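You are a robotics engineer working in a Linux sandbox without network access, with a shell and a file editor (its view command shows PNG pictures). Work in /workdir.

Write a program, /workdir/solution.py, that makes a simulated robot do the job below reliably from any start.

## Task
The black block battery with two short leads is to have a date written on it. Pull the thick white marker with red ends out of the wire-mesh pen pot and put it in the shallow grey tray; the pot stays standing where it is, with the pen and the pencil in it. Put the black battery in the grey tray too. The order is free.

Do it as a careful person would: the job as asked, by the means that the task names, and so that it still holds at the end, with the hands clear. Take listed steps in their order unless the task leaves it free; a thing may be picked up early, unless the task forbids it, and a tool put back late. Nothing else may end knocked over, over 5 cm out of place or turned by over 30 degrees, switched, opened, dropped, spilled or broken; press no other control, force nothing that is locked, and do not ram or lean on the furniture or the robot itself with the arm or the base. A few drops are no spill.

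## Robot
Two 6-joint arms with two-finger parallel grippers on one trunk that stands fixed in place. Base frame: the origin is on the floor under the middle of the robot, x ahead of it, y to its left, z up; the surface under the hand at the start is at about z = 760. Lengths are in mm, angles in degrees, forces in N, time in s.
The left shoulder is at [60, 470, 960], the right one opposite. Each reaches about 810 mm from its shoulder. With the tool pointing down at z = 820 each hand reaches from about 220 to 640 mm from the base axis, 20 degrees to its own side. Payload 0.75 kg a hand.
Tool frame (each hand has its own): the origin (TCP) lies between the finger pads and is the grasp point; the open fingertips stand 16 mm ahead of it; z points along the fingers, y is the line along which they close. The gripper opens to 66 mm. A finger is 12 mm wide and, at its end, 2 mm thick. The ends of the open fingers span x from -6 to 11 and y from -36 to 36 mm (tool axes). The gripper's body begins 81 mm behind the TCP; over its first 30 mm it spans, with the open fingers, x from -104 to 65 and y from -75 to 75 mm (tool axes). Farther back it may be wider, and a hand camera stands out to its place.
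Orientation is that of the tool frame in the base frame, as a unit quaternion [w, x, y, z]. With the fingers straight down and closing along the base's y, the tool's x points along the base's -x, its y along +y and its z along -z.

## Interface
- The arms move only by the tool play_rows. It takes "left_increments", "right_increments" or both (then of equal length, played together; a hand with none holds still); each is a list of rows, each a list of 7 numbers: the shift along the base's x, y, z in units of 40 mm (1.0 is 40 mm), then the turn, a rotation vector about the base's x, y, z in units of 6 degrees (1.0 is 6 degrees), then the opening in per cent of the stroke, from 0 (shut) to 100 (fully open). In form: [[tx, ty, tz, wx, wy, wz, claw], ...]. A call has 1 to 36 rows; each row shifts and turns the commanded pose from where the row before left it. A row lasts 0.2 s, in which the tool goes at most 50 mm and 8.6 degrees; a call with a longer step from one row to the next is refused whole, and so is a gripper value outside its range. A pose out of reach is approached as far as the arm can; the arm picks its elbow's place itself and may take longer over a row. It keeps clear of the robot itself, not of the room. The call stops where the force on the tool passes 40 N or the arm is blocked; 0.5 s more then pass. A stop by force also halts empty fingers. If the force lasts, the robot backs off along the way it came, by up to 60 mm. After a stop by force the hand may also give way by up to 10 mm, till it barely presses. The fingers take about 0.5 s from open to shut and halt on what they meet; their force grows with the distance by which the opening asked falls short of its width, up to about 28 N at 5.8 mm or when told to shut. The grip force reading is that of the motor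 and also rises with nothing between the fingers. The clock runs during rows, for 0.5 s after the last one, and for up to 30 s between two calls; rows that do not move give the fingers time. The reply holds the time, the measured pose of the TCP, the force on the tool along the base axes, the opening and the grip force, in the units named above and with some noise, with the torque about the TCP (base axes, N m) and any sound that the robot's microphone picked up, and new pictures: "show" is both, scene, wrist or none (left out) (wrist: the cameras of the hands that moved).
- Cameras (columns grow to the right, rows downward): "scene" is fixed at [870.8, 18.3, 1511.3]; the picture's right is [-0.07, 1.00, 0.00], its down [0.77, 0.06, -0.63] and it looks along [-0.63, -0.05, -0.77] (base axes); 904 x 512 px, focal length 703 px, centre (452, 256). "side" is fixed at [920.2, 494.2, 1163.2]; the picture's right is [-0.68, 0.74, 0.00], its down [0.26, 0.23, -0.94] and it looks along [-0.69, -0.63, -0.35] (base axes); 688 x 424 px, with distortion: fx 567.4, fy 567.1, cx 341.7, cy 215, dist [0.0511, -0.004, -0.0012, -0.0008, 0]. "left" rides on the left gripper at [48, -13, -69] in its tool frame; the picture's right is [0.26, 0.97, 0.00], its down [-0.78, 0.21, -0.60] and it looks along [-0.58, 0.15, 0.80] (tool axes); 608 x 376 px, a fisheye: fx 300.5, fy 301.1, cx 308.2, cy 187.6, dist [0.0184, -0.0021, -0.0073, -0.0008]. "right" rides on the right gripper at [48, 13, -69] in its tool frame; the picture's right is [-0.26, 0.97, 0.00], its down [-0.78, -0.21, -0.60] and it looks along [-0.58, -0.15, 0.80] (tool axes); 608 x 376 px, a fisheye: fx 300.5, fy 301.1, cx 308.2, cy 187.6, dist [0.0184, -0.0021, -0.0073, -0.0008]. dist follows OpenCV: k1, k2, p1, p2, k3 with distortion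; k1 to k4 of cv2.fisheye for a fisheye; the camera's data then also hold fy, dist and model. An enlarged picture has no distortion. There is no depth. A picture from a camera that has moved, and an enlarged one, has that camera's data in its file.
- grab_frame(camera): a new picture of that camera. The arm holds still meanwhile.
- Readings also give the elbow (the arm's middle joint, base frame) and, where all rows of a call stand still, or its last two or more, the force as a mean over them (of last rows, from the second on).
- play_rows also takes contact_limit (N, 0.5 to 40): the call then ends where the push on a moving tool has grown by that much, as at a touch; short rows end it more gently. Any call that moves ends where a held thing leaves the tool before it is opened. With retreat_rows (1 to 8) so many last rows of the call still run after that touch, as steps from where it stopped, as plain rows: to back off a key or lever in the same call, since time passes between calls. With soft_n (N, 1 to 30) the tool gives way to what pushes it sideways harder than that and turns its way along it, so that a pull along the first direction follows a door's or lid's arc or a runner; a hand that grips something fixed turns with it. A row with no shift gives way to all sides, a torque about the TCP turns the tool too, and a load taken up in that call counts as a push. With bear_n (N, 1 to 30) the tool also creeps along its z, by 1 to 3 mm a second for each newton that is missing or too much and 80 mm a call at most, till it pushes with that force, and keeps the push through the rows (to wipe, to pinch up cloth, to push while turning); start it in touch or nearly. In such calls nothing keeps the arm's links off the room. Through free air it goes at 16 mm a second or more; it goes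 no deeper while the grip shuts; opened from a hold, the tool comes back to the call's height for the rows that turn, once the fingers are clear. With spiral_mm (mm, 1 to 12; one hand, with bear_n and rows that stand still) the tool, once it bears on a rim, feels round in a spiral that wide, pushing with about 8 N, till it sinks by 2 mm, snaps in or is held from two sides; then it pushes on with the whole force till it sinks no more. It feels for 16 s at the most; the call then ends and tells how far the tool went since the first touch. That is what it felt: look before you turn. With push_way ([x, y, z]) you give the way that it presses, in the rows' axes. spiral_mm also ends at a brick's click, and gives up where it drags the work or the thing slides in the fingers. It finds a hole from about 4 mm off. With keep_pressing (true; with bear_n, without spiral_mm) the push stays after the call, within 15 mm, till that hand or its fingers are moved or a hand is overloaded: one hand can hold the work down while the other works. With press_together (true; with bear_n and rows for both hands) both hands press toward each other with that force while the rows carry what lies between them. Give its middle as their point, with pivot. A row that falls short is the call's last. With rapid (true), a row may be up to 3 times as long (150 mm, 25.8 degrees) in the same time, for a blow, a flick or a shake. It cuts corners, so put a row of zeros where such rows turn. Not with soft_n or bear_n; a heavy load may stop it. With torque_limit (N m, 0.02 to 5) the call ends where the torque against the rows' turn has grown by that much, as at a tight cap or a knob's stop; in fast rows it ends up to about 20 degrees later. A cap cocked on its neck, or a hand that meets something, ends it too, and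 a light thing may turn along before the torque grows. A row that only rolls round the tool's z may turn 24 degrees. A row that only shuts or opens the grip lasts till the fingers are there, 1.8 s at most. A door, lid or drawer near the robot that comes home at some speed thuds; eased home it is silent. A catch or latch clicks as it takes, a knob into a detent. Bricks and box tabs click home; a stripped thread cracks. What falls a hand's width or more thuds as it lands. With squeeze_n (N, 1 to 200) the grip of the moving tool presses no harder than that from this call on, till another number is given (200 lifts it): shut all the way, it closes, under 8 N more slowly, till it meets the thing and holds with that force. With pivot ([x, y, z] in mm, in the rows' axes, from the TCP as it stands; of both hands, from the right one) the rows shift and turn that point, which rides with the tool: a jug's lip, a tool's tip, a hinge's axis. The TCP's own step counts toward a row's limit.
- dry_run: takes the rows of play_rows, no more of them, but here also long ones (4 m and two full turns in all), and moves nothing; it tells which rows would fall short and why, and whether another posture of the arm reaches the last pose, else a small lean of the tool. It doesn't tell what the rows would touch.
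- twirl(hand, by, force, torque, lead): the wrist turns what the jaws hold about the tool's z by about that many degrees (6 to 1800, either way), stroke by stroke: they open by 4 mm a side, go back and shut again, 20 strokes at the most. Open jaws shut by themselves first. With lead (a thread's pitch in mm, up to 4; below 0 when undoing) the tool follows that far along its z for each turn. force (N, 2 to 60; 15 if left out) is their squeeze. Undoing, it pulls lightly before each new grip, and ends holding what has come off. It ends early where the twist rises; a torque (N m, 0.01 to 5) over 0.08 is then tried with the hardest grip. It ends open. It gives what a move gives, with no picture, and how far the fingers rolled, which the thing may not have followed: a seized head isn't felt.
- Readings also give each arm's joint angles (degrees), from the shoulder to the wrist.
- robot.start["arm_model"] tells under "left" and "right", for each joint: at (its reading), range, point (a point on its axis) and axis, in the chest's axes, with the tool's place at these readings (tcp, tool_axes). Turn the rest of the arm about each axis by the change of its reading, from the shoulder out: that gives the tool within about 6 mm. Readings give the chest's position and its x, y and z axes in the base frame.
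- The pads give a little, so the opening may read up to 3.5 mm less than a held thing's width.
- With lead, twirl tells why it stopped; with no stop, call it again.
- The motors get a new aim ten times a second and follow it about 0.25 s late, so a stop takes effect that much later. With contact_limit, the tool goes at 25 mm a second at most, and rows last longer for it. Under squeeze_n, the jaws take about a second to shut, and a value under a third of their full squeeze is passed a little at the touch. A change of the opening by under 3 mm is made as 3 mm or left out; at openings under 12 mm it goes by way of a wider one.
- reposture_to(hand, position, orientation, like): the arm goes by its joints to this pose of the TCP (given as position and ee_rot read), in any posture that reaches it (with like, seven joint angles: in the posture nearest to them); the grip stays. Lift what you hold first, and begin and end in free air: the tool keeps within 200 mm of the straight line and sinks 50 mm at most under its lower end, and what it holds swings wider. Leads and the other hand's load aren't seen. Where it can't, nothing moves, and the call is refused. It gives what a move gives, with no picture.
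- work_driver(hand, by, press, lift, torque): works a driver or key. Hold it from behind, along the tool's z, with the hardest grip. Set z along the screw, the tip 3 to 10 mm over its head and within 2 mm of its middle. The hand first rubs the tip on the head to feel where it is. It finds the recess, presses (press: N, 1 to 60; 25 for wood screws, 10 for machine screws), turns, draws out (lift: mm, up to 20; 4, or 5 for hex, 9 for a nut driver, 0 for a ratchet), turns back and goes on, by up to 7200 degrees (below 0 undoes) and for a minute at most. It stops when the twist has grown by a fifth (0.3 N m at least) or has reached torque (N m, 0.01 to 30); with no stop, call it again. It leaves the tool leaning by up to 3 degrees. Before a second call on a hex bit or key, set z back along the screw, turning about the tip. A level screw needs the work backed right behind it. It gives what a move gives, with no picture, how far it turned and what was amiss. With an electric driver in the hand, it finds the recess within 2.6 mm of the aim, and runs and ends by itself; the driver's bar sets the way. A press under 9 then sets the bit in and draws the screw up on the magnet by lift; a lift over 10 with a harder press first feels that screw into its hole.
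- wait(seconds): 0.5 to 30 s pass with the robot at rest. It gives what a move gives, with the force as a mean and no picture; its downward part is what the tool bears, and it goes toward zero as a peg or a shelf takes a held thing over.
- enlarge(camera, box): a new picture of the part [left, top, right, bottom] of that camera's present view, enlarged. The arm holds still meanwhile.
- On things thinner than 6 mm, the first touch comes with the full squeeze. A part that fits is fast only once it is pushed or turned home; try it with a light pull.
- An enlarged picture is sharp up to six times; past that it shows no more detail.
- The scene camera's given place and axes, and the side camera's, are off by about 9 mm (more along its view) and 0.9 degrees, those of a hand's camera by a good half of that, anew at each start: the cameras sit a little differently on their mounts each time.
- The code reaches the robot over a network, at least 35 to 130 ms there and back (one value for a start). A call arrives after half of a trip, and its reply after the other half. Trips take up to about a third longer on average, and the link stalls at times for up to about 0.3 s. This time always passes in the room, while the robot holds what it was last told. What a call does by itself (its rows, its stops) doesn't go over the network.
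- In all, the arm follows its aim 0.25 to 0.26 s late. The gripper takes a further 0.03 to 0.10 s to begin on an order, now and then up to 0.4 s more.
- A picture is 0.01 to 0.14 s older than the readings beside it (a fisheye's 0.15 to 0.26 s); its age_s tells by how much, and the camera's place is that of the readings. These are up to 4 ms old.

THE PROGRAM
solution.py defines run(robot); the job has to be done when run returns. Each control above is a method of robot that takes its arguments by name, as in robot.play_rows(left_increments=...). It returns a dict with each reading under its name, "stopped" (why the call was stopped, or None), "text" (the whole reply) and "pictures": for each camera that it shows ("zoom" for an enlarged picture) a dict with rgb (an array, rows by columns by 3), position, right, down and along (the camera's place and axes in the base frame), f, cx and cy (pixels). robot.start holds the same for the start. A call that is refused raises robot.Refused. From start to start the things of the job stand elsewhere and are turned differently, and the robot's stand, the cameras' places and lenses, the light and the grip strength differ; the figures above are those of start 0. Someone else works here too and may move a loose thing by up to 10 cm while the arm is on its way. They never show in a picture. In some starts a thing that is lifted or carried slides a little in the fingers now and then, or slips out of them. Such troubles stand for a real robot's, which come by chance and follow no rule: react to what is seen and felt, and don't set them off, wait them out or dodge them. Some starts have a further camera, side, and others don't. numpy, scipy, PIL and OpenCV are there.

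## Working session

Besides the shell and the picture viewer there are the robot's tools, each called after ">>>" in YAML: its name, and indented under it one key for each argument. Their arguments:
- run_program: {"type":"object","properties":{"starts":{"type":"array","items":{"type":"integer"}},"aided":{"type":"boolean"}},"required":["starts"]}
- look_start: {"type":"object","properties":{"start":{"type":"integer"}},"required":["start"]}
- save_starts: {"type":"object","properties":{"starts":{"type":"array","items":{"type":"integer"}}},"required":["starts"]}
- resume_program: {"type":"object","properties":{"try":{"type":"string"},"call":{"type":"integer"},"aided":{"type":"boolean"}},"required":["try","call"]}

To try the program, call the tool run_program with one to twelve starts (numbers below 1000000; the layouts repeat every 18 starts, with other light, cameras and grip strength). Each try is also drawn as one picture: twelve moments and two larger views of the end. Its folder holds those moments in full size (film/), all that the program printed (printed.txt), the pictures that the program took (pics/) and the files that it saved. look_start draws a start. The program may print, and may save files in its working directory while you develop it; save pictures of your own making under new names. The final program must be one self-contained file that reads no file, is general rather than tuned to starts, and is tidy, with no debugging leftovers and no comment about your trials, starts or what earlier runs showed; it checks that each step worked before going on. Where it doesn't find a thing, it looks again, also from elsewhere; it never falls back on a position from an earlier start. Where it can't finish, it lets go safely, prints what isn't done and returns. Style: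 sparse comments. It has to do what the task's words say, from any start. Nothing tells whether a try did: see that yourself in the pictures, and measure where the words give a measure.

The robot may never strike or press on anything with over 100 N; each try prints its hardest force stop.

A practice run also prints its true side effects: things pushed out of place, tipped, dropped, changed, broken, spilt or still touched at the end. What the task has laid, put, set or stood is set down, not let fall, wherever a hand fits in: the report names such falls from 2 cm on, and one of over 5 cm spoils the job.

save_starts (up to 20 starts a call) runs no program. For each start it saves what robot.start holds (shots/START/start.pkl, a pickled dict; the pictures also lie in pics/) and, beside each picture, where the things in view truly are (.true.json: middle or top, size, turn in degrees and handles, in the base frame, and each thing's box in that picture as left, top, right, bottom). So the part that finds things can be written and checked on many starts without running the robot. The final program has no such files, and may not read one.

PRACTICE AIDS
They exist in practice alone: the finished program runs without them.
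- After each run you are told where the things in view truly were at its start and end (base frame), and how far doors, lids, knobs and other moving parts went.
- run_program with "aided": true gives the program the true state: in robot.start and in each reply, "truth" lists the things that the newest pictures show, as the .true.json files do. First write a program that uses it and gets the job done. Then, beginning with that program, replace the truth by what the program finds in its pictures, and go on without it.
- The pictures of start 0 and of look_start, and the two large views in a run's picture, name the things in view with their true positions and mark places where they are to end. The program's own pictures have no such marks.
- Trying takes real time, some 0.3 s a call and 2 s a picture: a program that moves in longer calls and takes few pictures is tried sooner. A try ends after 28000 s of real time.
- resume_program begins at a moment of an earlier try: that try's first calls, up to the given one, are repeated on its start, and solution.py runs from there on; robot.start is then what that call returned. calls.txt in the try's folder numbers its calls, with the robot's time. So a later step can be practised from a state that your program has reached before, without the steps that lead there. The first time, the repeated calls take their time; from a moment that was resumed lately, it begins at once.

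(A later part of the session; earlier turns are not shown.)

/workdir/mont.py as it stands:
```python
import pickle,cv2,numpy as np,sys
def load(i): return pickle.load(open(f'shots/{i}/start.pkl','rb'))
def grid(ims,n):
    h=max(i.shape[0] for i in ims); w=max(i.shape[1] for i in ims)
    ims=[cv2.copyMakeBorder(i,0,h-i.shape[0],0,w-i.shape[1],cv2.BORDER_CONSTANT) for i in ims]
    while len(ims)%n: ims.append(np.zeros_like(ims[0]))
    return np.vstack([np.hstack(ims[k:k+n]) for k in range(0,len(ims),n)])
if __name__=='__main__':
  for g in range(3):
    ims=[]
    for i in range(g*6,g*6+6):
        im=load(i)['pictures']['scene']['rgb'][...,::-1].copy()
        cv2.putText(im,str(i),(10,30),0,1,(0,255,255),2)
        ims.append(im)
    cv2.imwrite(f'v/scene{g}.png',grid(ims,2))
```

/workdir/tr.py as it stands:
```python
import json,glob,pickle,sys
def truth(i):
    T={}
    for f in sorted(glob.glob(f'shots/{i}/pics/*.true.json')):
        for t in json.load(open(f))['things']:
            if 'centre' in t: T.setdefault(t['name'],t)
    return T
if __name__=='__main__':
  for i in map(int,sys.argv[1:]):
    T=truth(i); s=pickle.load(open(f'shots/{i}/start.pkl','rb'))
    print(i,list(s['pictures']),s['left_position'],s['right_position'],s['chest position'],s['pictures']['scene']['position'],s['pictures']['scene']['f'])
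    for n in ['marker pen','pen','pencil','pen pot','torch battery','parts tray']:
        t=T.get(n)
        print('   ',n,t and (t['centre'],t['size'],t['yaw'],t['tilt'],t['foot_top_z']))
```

```bash
cd /workdir; python3 tr.py $(seq 18 35) 45 63 | grep -v -E "pen \(\[.*142|pencil|marker"; python3 - <<'E'
from mont import *
ims=[]
for i in range(12):
    im=load(i)['pictures']['side']['rgb'][...,::-1].copy()
    cv2.putText(im,str(i),(10,30),0,1,(0,255,255),2)
    ims.append(im)
cv2.imwrite(f'v/side.png',grid(ims,3))
ims=[]
for i in [1,4,6,9,14,15]:
  for c in ['left','right']:
    im=load(i)['pictures'][c]['rgb'][...,::-1].copy()
    cv2.putText(im,str(i)+c,(10,30),0,1,(0,255,255),2)
    ims.append(im)
cv2.imwrite(f'v/wr.png',grid(ims,3))
E
```

```text
18 ['scene', 'right', 'left', 'side'] [265.6, 116.5, 1076.3] [265.1, -118.0, 1070.7] [0.1, -0.0, 960.0] [ 939.6  346.2 1322.1] 703.4
    pen pot ([470.0, -50.0, 809.0], [80.0, 80.0, 98.0], -90.0, 0, [760.0, 858.0])
    torch battery ([502.0, -193.0, 770.0], [58.0, 41.0, 20.0], -13.0, 0, [760.0, 780.0])
    parts tray ([439.0, 168.0, 772.0], [200.0, 150.0, 25.0], 7.0, 0, [760.0, 785.0])
19 ['scene', 'right', 'left', 'side'] [379.4, 175.3, 1002.7] [345.0, -77.6, 979.0] [0.0, 0.0, 959.9] [ 819.1 -268.5 1460. ] 659.5
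    pen pot ([520.0, 0.0, 809.0], [80.0, 80.0, 98.0], -90.0, 0, [760.0, 858.0])
    torch battery ([449.0, -176.0, 770.0], [58.0, 41.0, 20.0], 107.0, 0, [760.0, 780.0])
    parts tray ([451.0, 217.0, 772.0], [200.0, 150.0, 25.0], -99.0, 0, [760.0, 785.0])
20 ['scene', 'right', 'left', 'side'] [333.9, 118.2, 1021.6] [327.3, -135.3, 989.4] [-0.0, -0.0, 960.1] [ 705.1 -395.5 1417.2] 629.8
    pen pot ([470.0, -50.0, 809.0], [80.0, 80.0, 98.0], -90.0, 0, [760.0, 858.0])
    torch battery ([385.0, -205.0, 770.0], [58.0, 41.0, 20.0], 159.0, 0, [760.0, 780.0])
    parts tray ([389.0, 122.0, 772.0], [200.0, 150.0, 25.0], -102.0, 0, [760.0, 785.0])
21 ['scene', 'right', 'left', 'side'] [324.2, 143.4, 1029.6] [393.3, -141.5, 958.8] [-0.1, -0.1, 960.1] [ 841.9 -311.4 1441.8] 599.8
    pen pot ([470.0, -50.0, 809.0], [80.0, 80.0, 98.0], -90.0, 0, [760.0, 858.0])
    torch battery ([482.0, -218.0, 770.0], [58.0, 41.0, 20.0], 14.0, 0, [760.0, 780.0])
    parts tray ([383.0, 161.0, 772.0], [200.0, 150.0, 25.0], -23.0, 0, [760.0, 785.0])
22 ['scene', 'right', 'left', 'side'] [275.0, 93.1, 1056.0] [372.0, -190.6, 1031.5] [0.2, -0.1, 959.9] [ 666.7  574.1 1298.9] 703.4
    pen pot ([420.0, -100.0, 809.0], [80.0, 80.0, 98.0], -90.0, 0, [760.0, 858.0])
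    torch battery ([452.0, -187.0, 770.0], [58.0, 41.0, 20.0], -140.0, 0, [760.0, 780.0])
    parts tray ([391.0, 143.0, 772.0], [200.0, 150.0, 25.0], 168.0, 0, [760.0, 785.0])
23 ['scene', 'right', 'left', 'side'] [340.7, 97.2, 1011.9] [262.6, -123.9, 1083.7] [0.0, -0.2, 959.9] [ 844.5 -113.5 1432.9] 665.9
    pen pot ([420.0, -100.0, 809.0], [80.0, 80.0, 98.0], -90.0, 0, [760.0, 858.0])
    torch battery ([446.0, -185.0, 770.0], [58.0, 41.0, 20.0], -150.0, 0, [760.0, 780.0])
    parts tray ([331.0, 86.0, 772.0], [200.0, 150.0, 25.0], 174.0, 0, [760.0, 785.0])
24 ['scene', 'right', 'left', 'side'] [321.9, 148.8, 1042.0] [282.7, -63.9, 1061.0] [-0.0, -0.1, 960.0] [ 237.9  703.  1380.2] 580.3
    pen pot ([470.0, 0.0, 809.0], [80.0, 80.0, 98.0], -90.0, 0, [760.0, 858.0])
    torch battery ([435.0, -149.0, 770.0], [58.0, 41.0, 20.0], -129.0, 0, [760.0, 780.0])
    parts tray ([387.0, 215.0, 772.0], [200.0, 150.0, 25.0], -58.0, 0, [760.0, 785.0])
25 ['scene', 'right', 'left', 'side'] [353.2, 224.0, 1032.2] [281.2, -72.5, 1086.0] [-0.1, 0.1, 959.9] [ 770.8 -241.9 1509.3] 624.1
    pen pot ([470.0, 50.0, 809.0], [80.0, 80.0, 98.0], -90.0, 0, [760.0, 858.0])
    torch battery ([481.0, -175.0, 770.0], [58.0, 41.0, 20.0], 175.0, 0, [760.0, 780.0])
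    parts tray ([434.0, 201.0, 772.0], [200.0, 150.0, 25.0], 176.0, 0, [760.0, 785.0])
26 ['scene', 'right', 'left', 'side'] [381.6, 170.7, 982.8] [330.7, -714.6, 1067.3] [-0.1, 0.2, 960.0] [ 755.9 -921.9 1429.4] 703.4
    pen pot ([470.0, -100.0, 809.0], [80.0, 80.0, 98.0], -90.0, 0, [760.0, 858.0])
    torch battery ([383.0, -154.0, 770.0], [58.0, 41.0, 20.0], -136.0, 0, [760.0, 780.0])
    parts tray ([393.0, 167.0, 772.0], [200.0, 150.0, 25.0], 136.0, 0, [760.0, 785.0])
27 ['scene', 'right', 'left', 'side'] [174.3, 811.1, 1013.3] [288.4, 21.7, 958.0] [-0.1, 0.0, 960.0] [ 372.  1129.5 1534. ] 614.8
    pen None
    pen pot ([509.0, 651.0, 809.0], [80.0, 80.0, 98.0], -45.0, 0, [760.0, 858.0])
    torch battery ([661.0, 472.0, 770.0], [58.0, 41.0, 20.0], 98.0, 0, [760.0, 780.0])
    parts tray ([272.0, 757.0, 772.0], [200.0, 150.0, 25.0], 97.0, 0, [760.0, 785.0])
28 ['scene', 'right', 'left', 'side'] [319.7, 152.6, 1036.7] [337.8, -106.1, 993.0] [-0.1, 0.1, 959.8] [ 804.  -222.2 1474.4] 677.9
    pen pot ([520.0, 0.0, 809.0], [80.0, 80.0, 98.0], -90.0, 0, [760.0, 858.0])
    torch battery ([445.0, -150.0, 770.0], [58.0, 41.0, 20.0], -88.0, 0, [760.0, 780.0])
    parts tray ([449.0, 204.0, 772.0], [200.0, 150.0, 25.0], -122.0, 0, [760.0, 785.0])
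29 ['scene', 'right', 'left', 'side'] [320.9, 150.5, 1028.5] [334.3, -116.9, 1036.3] [-0.0, -0.2, 960.0] [ 588.9  435.5 1508.2] 703.4
    pen pot ([420.0, 0.0, 809.0], [80.0, 80.0, 98.0], -90.0, 0, [760.0, 858.0])
    torch battery ([471.0, -134.0, 770.0], [58.0, 41.0, 20.0], -126.0, 0, [760.0, 780.0])
    parts tray ([374.0, 152.0, 772.0], [200.0, 150.0, 25.0], 172.0, 0, [760.0, 785.0])
30 ['scene', 'right', 'left', 'side'] [322.7, 146.9, 1048.4] [334.9, -116.4, 1045.4] [-0.0, 0.0, 960.0] [ 603.  -350.7 1504.1] 607.5
    pen pot ([470.0, 0.0, 809.0], [80.0, 80.0, 98.0], -90.0, 0, [760.0, 858.0])
    torch battery ([477.0, -130.0, 770.0], [58.0, 41.0, 20.0], -4.0, 0, [760.0, 780.0])
    parts tray ([411.0, 194.0, 772.0], [200.0, 150.0, 25.0], -92.0, 0, [760.0, 785.0])
31 ['scene', 'right', 'left', 'side'] [420.6, 217.4, 994.1] [327.8, -133.3, 996.4] [-0.0, 0.1, 959.9] [1028.6 -602.5 2113.5] 703.4
    pen pot ([420.0, -50.0, 809.0], [80.0, 80.0, 98.0], -90.0, 0, [760.0, 858.0])
    torch battery ([472.0, -151.0, 770.0], [58.0, 41.0, 20.0], -115.0, 0, [760.0, 780.0])
    parts tray ([326.0, 136.0, 772.0], [200.0, 150.0, 25.0], 123.0, 0, [760.0, 785.0])
32 ['scene', 'right', 'left', 'side'] [341.0, 95.9, 985.5] [317.4, -157.3, 1027.6] [0.0, 0.1, 960.1] [ 922.3 -257.3 1288.6] 703.4
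    pen pot ([420.0, -100.0, 809.0], [80.0, 80.0, 98.0], -90.0, 0, [760.0, 858.0])
    torch battery ([390.0, -196.0, 770.0], [58.0, 41.0, 20.0], -157.0, 0, [760.0, 780.0])
    parts tray ([410.0, 135.0, 772.0], [200.0, 150.0, 25.0], -50.0, 0, [760.0, 785.0])
33 ['scene', 'right', 'left', 'side'] [334.4, 117.0, 1041.6] [273.7, -95.5, 1056.3] [-0.0, -0.1, 959.9] [ 226.1 -594.7 1316.6] 642.5
    pen pot ([420.0, -100.0, 809.0], [80.0, 80.0, 98.0], -90.0, 0, [760.0, 858.0])
    torch battery ([329.0, -168.0, 770.0], [58.0, 41.0, 20.0], 105.0, 0, [760.0, 780.0])
    parts tray ([390.0, 178.0, 772.0], [200.0, 150.0, 25.0], -48.0, 0, [760.0, 785.0])
34 ['scene', 'right', 'left', 'side'] [317.1, 159.0, 1086.6] [279.4, -76.7, 1045.8] [-0.1, -0.1, 960.1] [ 937.9 -199.  1823.4] 703.4
    pen pot ([520.0, 0.0, 809.0], [80.0, 80.0, 98.0], -90.0, 0, [760.0, 858.0])
    torch battery ([411.0, -168.0, 770.0], [58.0, 41.0, 20.0], -174.0, 0, [760.0, 780.0])
    parts tray ([406.0, 203.0, 772.0], [200.0, 150.0, 25.0], -132.0, 0, [760.0, 785.0])
35 ['scene', 'right', 'left', 'side'] [364.7, 205.0, 1052.1] [336.8, -108.7, 1037.1] [-0.1, 0.0, 959.9] [ 598.3 -330.1 1491.1] 676.6
    pen pot ([470.0, -50.0, 809.0], [80.0, 80.0, 98.0], -90.0, 0, [760.0, 858.0])
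    torch battery ([387.0, -124.0, 770.0], [58.0, 41.0, 20.0], -73.0, 0, [760.0, 780.0])
    parts tray ([432.0, 163.0, 772.0], [200.0, 150.0, 25.0], -115.0, 0, [760.0, 785.0])
45 ['scene', 'right', 'left', 'side'] [174.5, 811.3, 1018.7] [353.4, -0.4, 957.8] [0.0, -0.0, 960.1] [ 883.9  437.2 1634. ] 566.4
    pen None
    pen pot ([509.0, 651.0, 809.0], [80.0, 80.0, 98.0], -45.0, 0, [760.0, 858.0])
    torch battery ([661.0, 472.0, 770.0], [58.0, 41.0, 20.0], 98.0, 0, [760.0, 780.0])
    parts tray ([272.0, 757.0, 772.0], [200.0, 150.0, 25.0], 97.0, 0, [760.0, 785.0])
63 ['scene', 'right', 'left', 'side'] [288.5, 414.5, 1091.2] [283.6, 54.6, 950.2] [-0.1, -0.2, 959.9] [ 808.   555.1 1651.2] 580.6
    pen pot ([509.0, 651.0, 809.0], [80.0, 80.0, 98.0], -45.0, 0, [760.0, 858.0])
    torch battery ([661.0, 472.0, 770.0], [58.0, 41.0, 20.0], 98.0, 0, [760.0, 780.0])
    parts tray None
```

View /workdir/v/side.png

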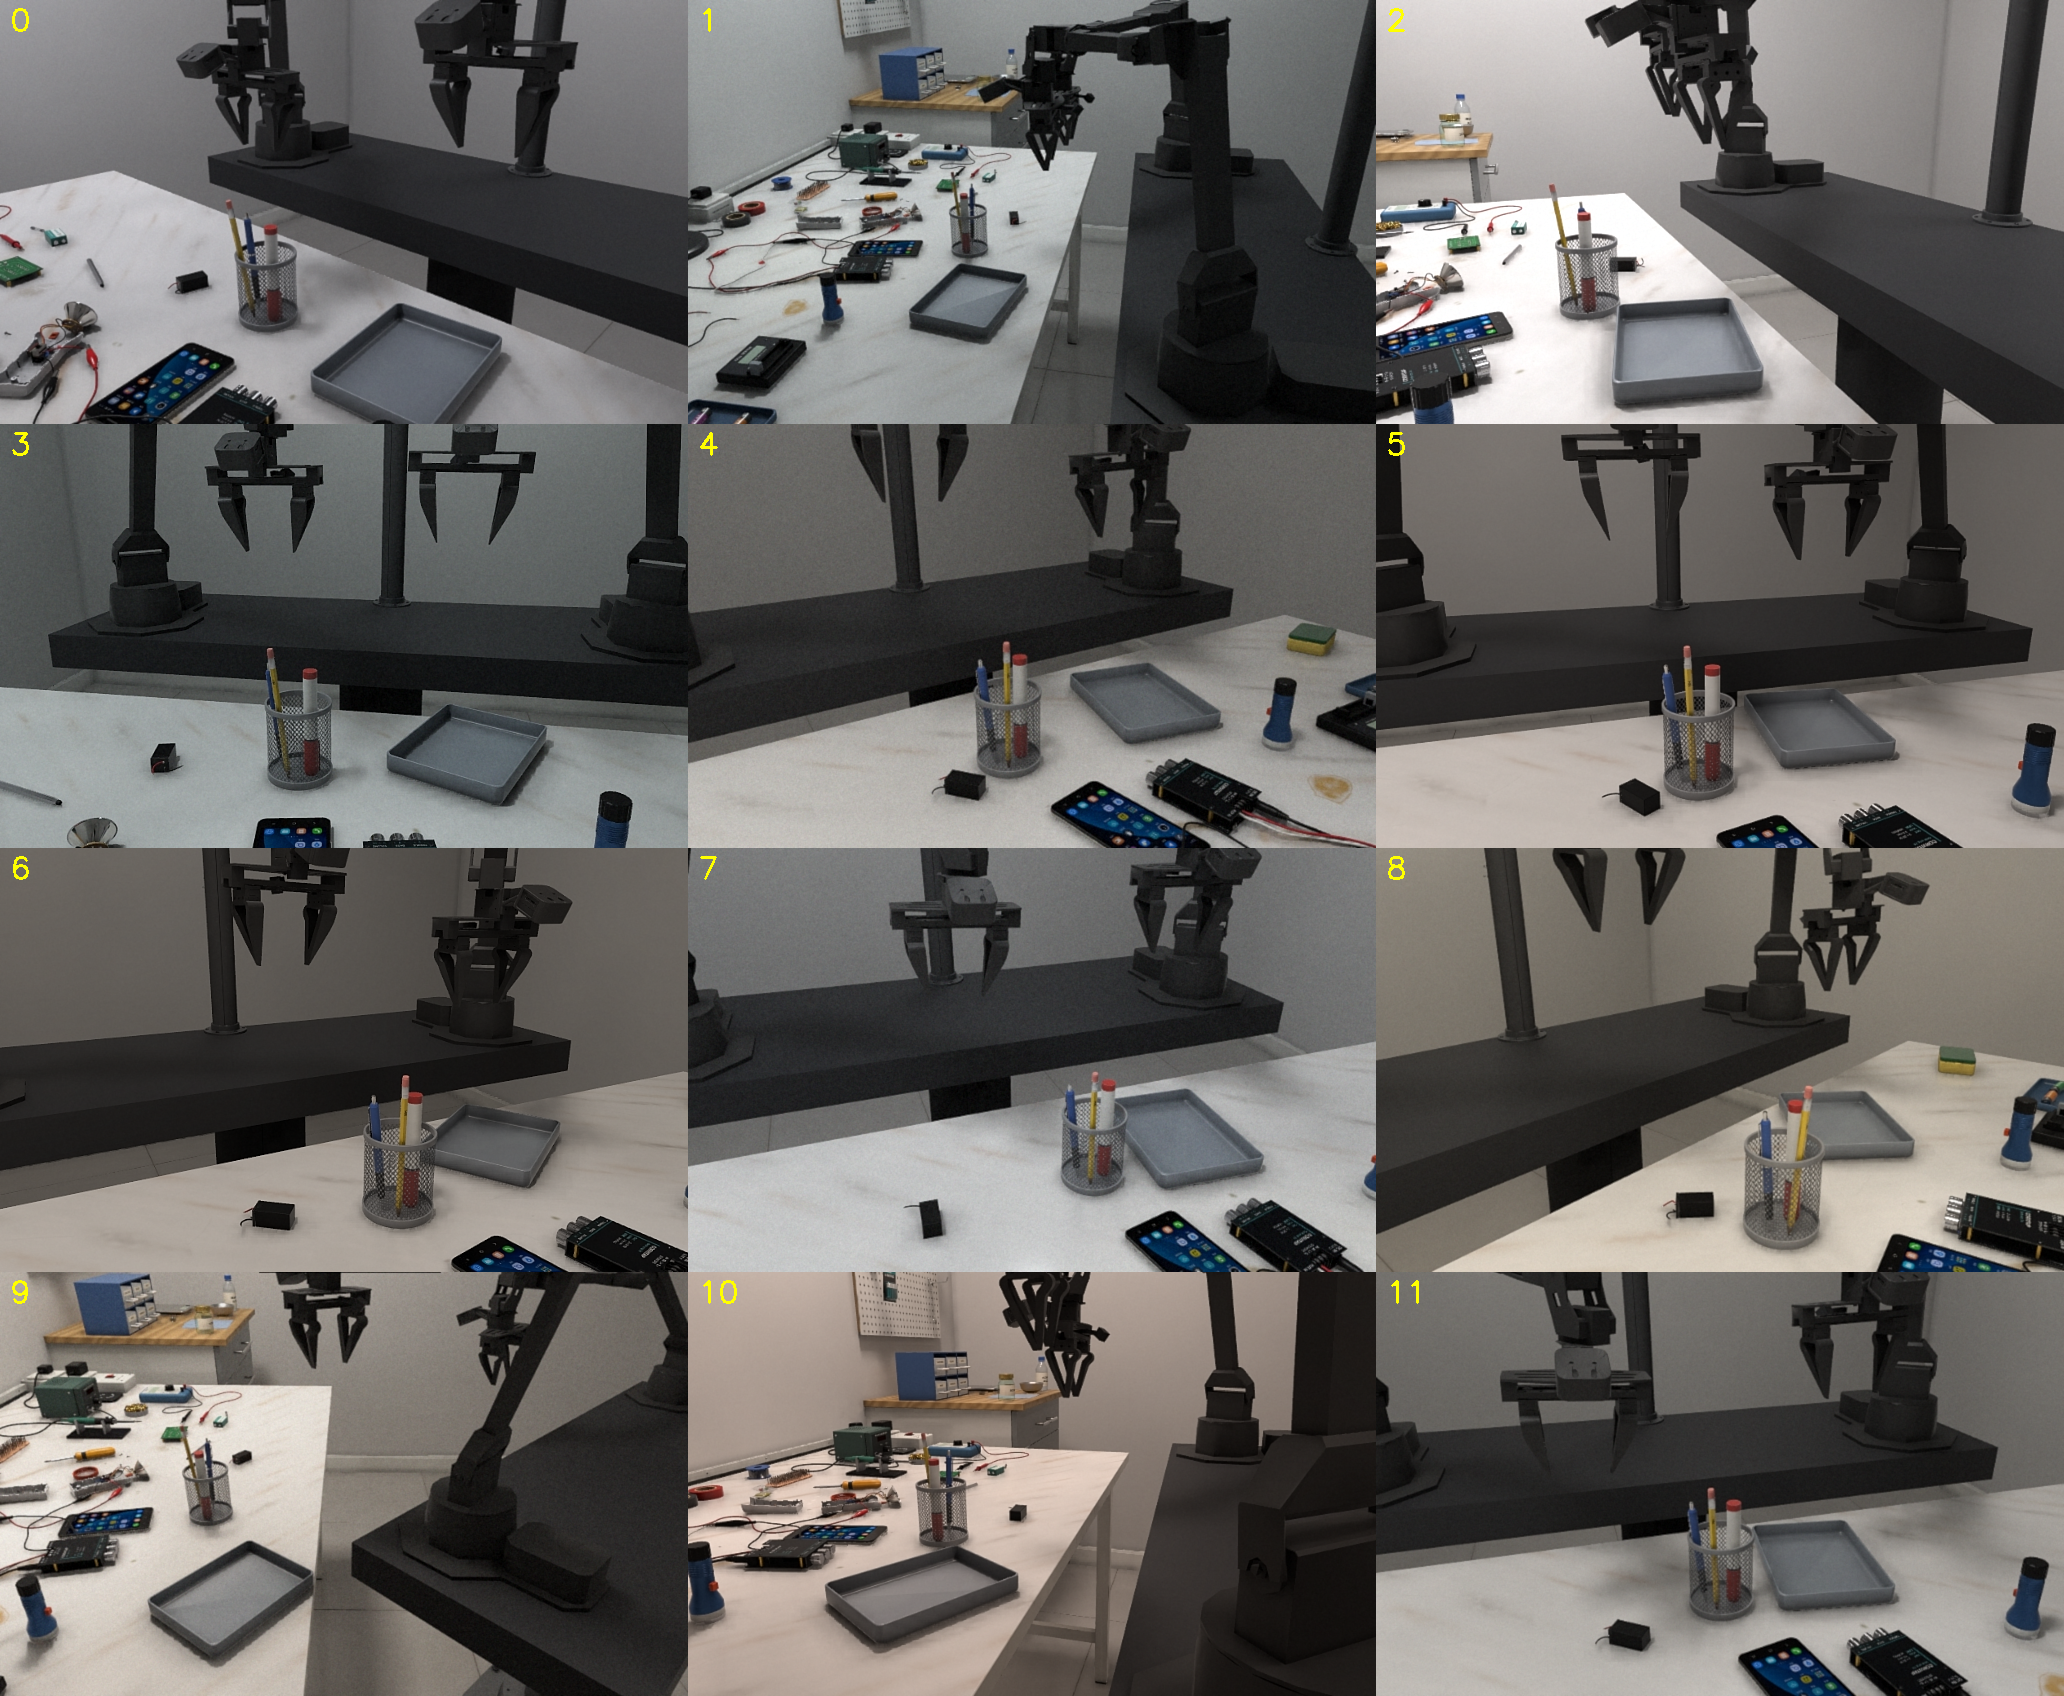

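View /workdir/v/wr.png

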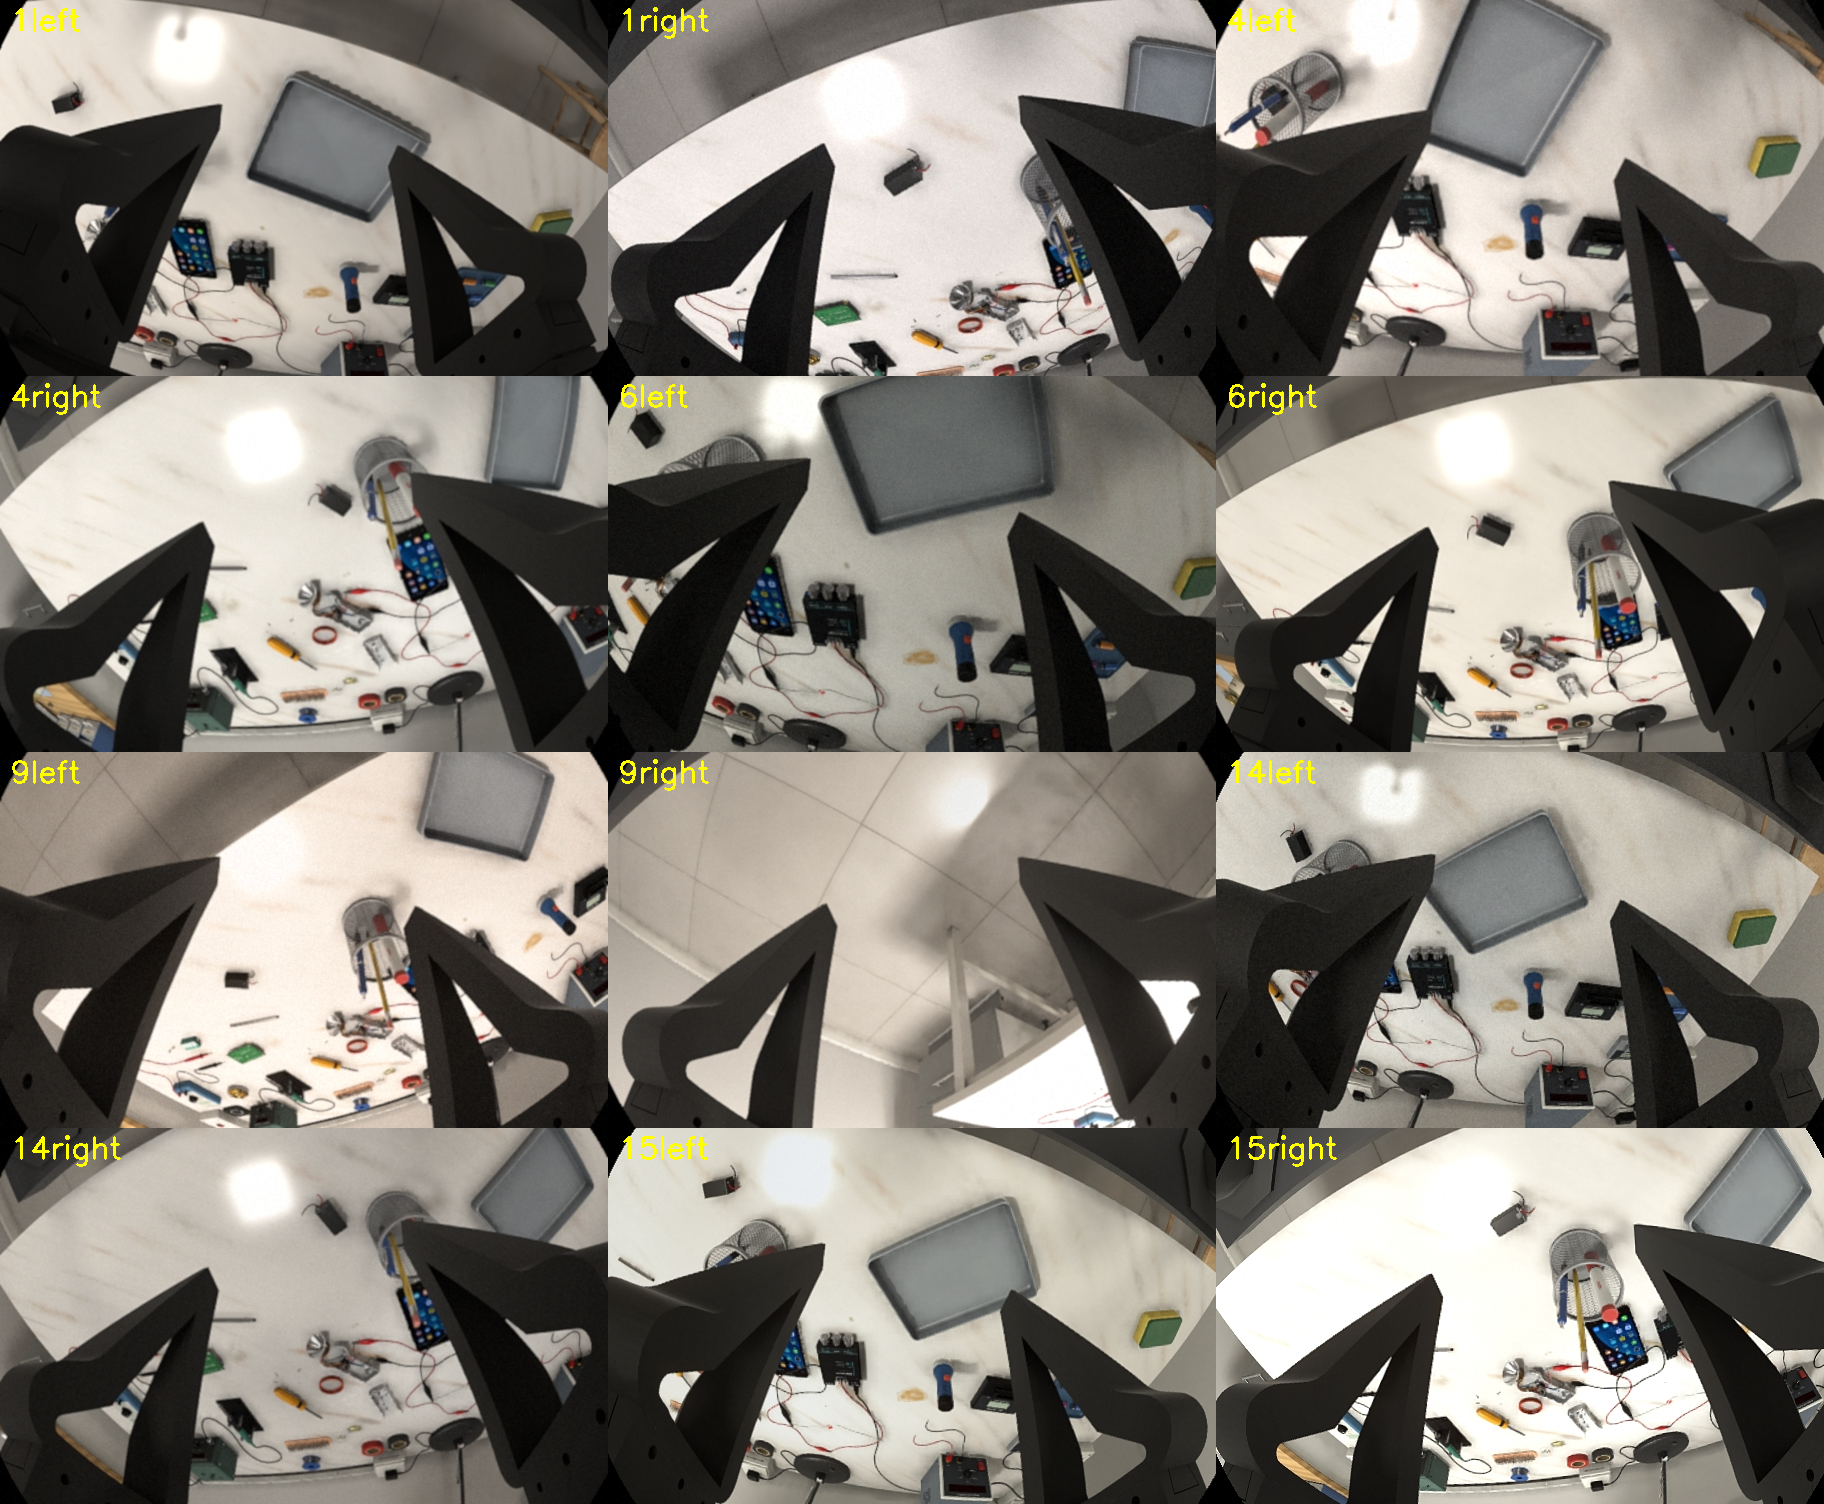

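```bash
cd /workdir; mkdir -p dev; cat > dev/probe_lib.py <<'E'
import numpy as np, pickle, cv2
from scipy.spatial.transform import Rotation as Rot
LOG=[]
def keep(tag,r):
    LOG.append((tag,r)); return r
def dump():
    pickle.dump(LOG,open('log.pkl','wb'))
def pose(r,h):
    w,x,y,z=r[h+'_ee_rot']; return np.array(r[h+'_position'],float),Rot.from_quat([x,y,z,w])
DOWN=Rot.from_matrix(np.diag([-1.,1,-1]))
def ori(az,tilt,spin=0):
    return Rot.from_euler('z',az,degrees=True)*Rot.from_euler('y',-tilt,degrees=True)*DOWN*Rot.from_euler('z',spin,degrees=True)
class Arm:
    def __init__(s,robot,h):
        s.robot=robot;s.h=h;s.p,s.R=pose(robot.start,h);s.g=100
        s.S=np.array([60,470 if h=='left' else -470,960.])
    def az(s,p): return np.degrees(np.arctan2(p[1]-s.S[1],p[0]-s.S[0]))
    def go(s,p,R=None,tag='',step=25,hold=1,g=None,**k):
        p=np.array(p,float); R=s.R if R is None else R
        if g is not None: s.g=g
        d=p-s.p; w=(R*s.R.inv()).as_rotvec(degrees=True)
        n=int(max(1,np.ceil(np.linalg.norm(d)/step),np.ceil(np.linalg.norm(w)/6)))
        rows=[list(map(float,[*(d/n/40),*(w/n/6),s.g]))]*n+[[0,0,0,0,0,0,s.g]]*hold
        r=s.robot.play_rows(**{s.h+'_increments':rows},**k)
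        s.p,s.R=p,R
        q,Q=pose(r,s.h)
        print(tag,'t',r['time'],'cmd',p.round(1),'err',(q-p).round(1),(Q*R.inv()).as_rotvec(degrees=True).round(1),'F',r[s.h+'_force'],'j',r[s.h+'_joint angles'],'w',r[s.h+'_gripper_width'],r['stopped'])
        return keep(tag,r)
E
cat > dev/p1.py <<'E'
def run(robot):
    keep('start',robot.start)
    print([m for m in dir(robot) if not m.startswith('_')])
    keep('zbat',robot.enlarge(camera='scene',box=[240,370,340,430]))
    keep('zpot',robot.enlarge(camera='scene',box=[340,300,490,430]))
    keep('zpot2',robot.enlarge(camera='side',box=[190,190,340,340]))
    keep('zbat2',robot.enlarge(camera='side',box=[150,255,230,305]))
    keep('zf',robot.enlarge(camera='right',box=[150,50,500,250]))
    R=Arm(robot,'right');L=Arm(robot,'left')
    R.go(R.p,tag='zero');R.go(R.p,tag='zero');
    for i in range(5): R.go(R.p+[0,0,-2],tag='dz')
    for i in range(5): R.go(R.p+[0,0,2],tag='uz')
    for i in range(4): R.go(R.p+[2,0,0],tag='dx')
    for i in range(4): R.go(R.p+[0,-2,0],tag='dy')
    R.go([480,-230,960],ori(0,0),tag='a',show='both')
    R.go([502,-193,880],ori(-13,0),tag='b',show='both')
    R.go([502,-193,830],ori(-13,0),tag='c',show='both')
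    print(LOG[-1][1]['text']); print(LOG[-1][1].keys())
    R.go([502,-193,810],ori(-13,0),tag='d',show='both')
    for i in range(14): R.go(R.p+[0,0,-3],tag='down')
    keep('low',robot.grab_frame(camera='right'));keep('low',robot.enlarge(camera='side',box=[130,150,280,310]))
    R.go([502,-193,900],tag='up')
    R.go([400,-350,1000],tag='away')
    m=np.array([472,-33,885.]);az=L.az(m);O=ori(az,75);z=O.apply([0,0,1])
    L.go(m-z*160+[0,0,60],ori(az,0),tag='m0',show='both')
    L.go(m-z*160+[0,0,40],ori(az,40),tag='m1',show='both')
    L.go(m-z*150,O,tag='m2',show='both')
    L.go(m-z*100,O,tag='m3',show='both')
    L.go(m-z*50,O,tag='m4',show='both')
    keep('m4z',robot.enlarge(camera='left',box=[200,20,420,240]))
    keep('m4s',robot.grab_frame(camera='side'))
    print(robot.dry_run(left_increments=[[5,0,0,0,0,0,100],[5,0,0,0,0,0,100]]))
    dump()
E
cat dev/probe_lib.py dev/p1.py > solution.py
```

```text
(no output)
```

>>> run_program:
  starts: [0]
  aided: true

```text
start 0: the program ran to its end; ended at 55 s after 55 calls; force stops 0; side effects: none; picture: runs/003_start0/film.png
truly, at the start (base frame, mm): marker pen middle [472.0, -33.0, 831.0], turned 17.0 degrees; parts tray top [439.0, 168.0, 764.0], turned 7.0 degrees; torch battery middle [502.0, -193.0, 770.0], turned -13.0 degrees; pen middle [469.0, -78.0, 835.0], turned 92.0 degrees; pencil middle [498.0, -66.0, 849.0], turned 151.0 degrees; pen pot middle [470.0, -50.0, 809.0], turned -90.0 degrees; parts tray middle [439.0, 168.0, 772.0], turned 7.0 degrees; torch tail cap middle [620.0, 270.0, 844.0], turned -90.0 degrees; stylus middle [570.0, -350.0, 764.0], turned 75.0 degrees; torch reflector middle [661.0, -207.0, 777.0], turned -58.0 degrees; pocket torch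 middle [620.0, 270.0, 798.0], turned -90.0 degrees; treble knob middle [599.0, 102.0, 771.0], turned to 50.0 degrees (shut -135.0, open 135.0); black lamp wire middle [689.0, -187.0, 782.0]; red clip jaw middle [680.0, -128.0, 767.0], turned to -0.0 degrees (shut 0.0, open 14.0); red clip middle [679.0, -129.0, 764.0], turned 164.0 degrees; yellow lamp wire middle [695.0, -197.0, 779.0]
truly, at the end (base frame, mm): marker pen middle [472.0, -33.0, 831.0], turned 17.0 degrees; parts tray top [439.0, 168.0, 764.0], turned 7.0 degrees; torch battery middle [502.0, -193.0, 770.0], turned -13.0 degrees; pencil middle [498.0, -66.0, 849.0], turned 151.0 degrees; pen middle [469.0, -78.0, 835.0], turned 92.0 degrees; pen pot middle [470.0, -50.0, 809.0], turned -90.0 degrees; parts tray middle [439.0, 168.0, 772.0], turned 7.0 degrees; volume knob middle [608.0, 64.0, 771.0], turned to 70.0 degrees (shut 0.0, open 270.0); bass knob middle [604.0, 83.0, 771.0], turned to -0.0 degrees (shut -135.0, open 135.0); treble knob middle [599.0, 102.0, 771.0], turned to 50.0 degrees (shut -135.0, open 135.0); phone middle [651.0, -13.0, 764.0], turned -78.0 degrees; amplifier middle [657.0, 95.0, 770.0], turned 103.0 degrees; stylus middle [570.0, -350.0, 764.0], turned 75.0 degrees; red clip jaw middle [680.0, -128.0, 767.0], turned to -0.0 degrees (shut 0.0, open 14.0); red clip middle [679.0, -129.0, 764.0], turned 164.0 degrees; block battery middle [555.0, -529.0, 768.0], turned 82.0 degrees
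truly, parts that move: treble knob turns from -135 (shut) to 135 (open) degrees: 50 at the start, 50 to 50 on the way, 50 at the end; red clip jaw turns from 0 (shut) to 14 (open) degrees: -0 at the start, -0 to -0 on the way, -0 at the end; bass knob turns from -135 (shut) to 135 (open) degrees: -0 at the start, -0 to -0 on the way, -0 at the end; torch slide switch slides from 0 (shut) to 4 (open) mm: 0 at the start, 0 to 0 on the way, 0 at the end; volume knob turns from 0 (shut) to 270 (open) degrees: 70 at the start, 70 to 70 on the way, 70 at the end; pocket torch switch slides from 0 (shut) to 6 (open) mm: -0 at the start, -0 to -0 on the way, -0 at the end; phone power button slides from 0 (shut) to 0 (open) mm: -0 at the start, -0 to -0 on the way, -0 at the end
en', 'centre': [472.0, -33.0, 831.0], 'size': [135.0, 20.0, 18.0], 'yaw': 17.0, 'tilt': 90, 'foot_top_z': [764.0, 899.0]}, {'name': 'parts tray', 'top': [439.0, 168.0, 764.0], 'size': [194.0, 144.0], 'yaw': 7.0}, {'name': 'torch battery', 'centre': [502.0, -193.0, 770.0], 'size': [58.0, 41.0, 20.0], 'yaw': -13.0, 'tilt': 0, 'foot_top_z': [760.0, 780.0]}, {'name': 'pencil', 'centre': [498.0, -66.0, 849.0], 'size': [172.0, 8.0, 8.0], 'yaw': 151.0, 'tilt': 96, 'foot_top_z': [763.0, 935.0]}, {'name': 'pen', 'centre': [469.0, -78.0, 835.0], 'size': [142.0, 12.0, 10.0], 'yaw': 92.0, 'tilt': 97, 'foot_top_z': [763.0, 906.0]}, {'name': 'pen pot', 'centre': [470.0, -50.0, 809.0], 'size': [80.0, 80.0, 98.0], 'yaw': -90.0, 'tilt': 0, 'foot_top_z': [760.0, 858.0]}, {'name': 'parts tray', 'centre': [439.0, 168.0, 772.0], 'size': [200.0, 150.0, 25.0], 'yaw': 7.0, 'tilt': 0, 'foot_top_z': [760.0, 785.0]}, {'name': 'volume knob', 'centre': [608.0, 64.0, 771.0], 'handles': [[607.0, 64.0, 771.0]], 'moves': 'turns', 'axis':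 [0.98, 0.22, 0.0], 'pivot': [614.0, 66.0, 771.0], 'now': 70.0, 'shut_open': [0.0, 270.0]}, {'name': 'bass knob', 'centre': [604.0, 83.0, 771.0], 'handles': [[602.0, 83.0, 771.0]], 'moves': 'turns', 'axis': [0.98, 0.22, 0.0], 'pivot': [610.0, 85.0, 771.0], 'now': -0.0, 'shut_open': [-135.0, 135.0]}, {'name': 'treble knob', 'centre': [599.0, 102.0, 771.0], 'handles': [[598.0, 102.0, 771.0]], 'moves': 'turns', 'axis': [0.98, 0.22, 0.0], 'pivot': [606.0, 103.0, 771.0], 'now': 50.0, 'shut_open': [-135.0, 135.0]}, {'name': 'phone', 'centre': [651.0, -13.0, 764.0], 'size': [77.0, 153.0, 9.0], 'yaw': -78.0, 'tilt': 0, 'foot_top_z': [760.0, 769.0]}, {'name': 'amplifier', 'centre': [657.0, 95.0, 770.0], 'size': [69.0, 20.0, 92.0], 'yaw': 103.0, 'tilt': 90, 'foot_top_z': [760.0, 780.0]}, {'name': 'stylus', 'centre': [570.0, -350.0, 764.0], 'size': [111.0, 8.0, 7.0], 'yaw': 75.0, 'tilt': 0, 'foot_top_z': [760.0, 767.0]}, {'name': 'phone power button', 'centre': [669.0, -49.0, 766.0], 'handles': [[669.0, -50.0, 766.0]], 'moves': 'slides', 'axis': [-0.2, 0.98, 0.0], 'now': -0.0, 'shut_open': [0.0, 0.0]}, {'name': 'red clip jaw', 'centre': [680.0, -128.0, 767.0], 'handles': [[681.0, -123.0, 770.0]], 'moves': 'turns', 'axis': [-0.96, 0.27, 0.0], 'pivot': [677.0, -139.0, 767.0], 'now': -0.0, 'shut_open': [0.0, 14.0]}, {'name': 'red clip', 'centre': [679.0, -129.0, 764.0], 'size': [12.0, 7.0, 48.0], 'yaw': 164.0, 'tilt': 96, 'foot_top_z': [758.0, 771.0]}], 'pictures': {}}
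```

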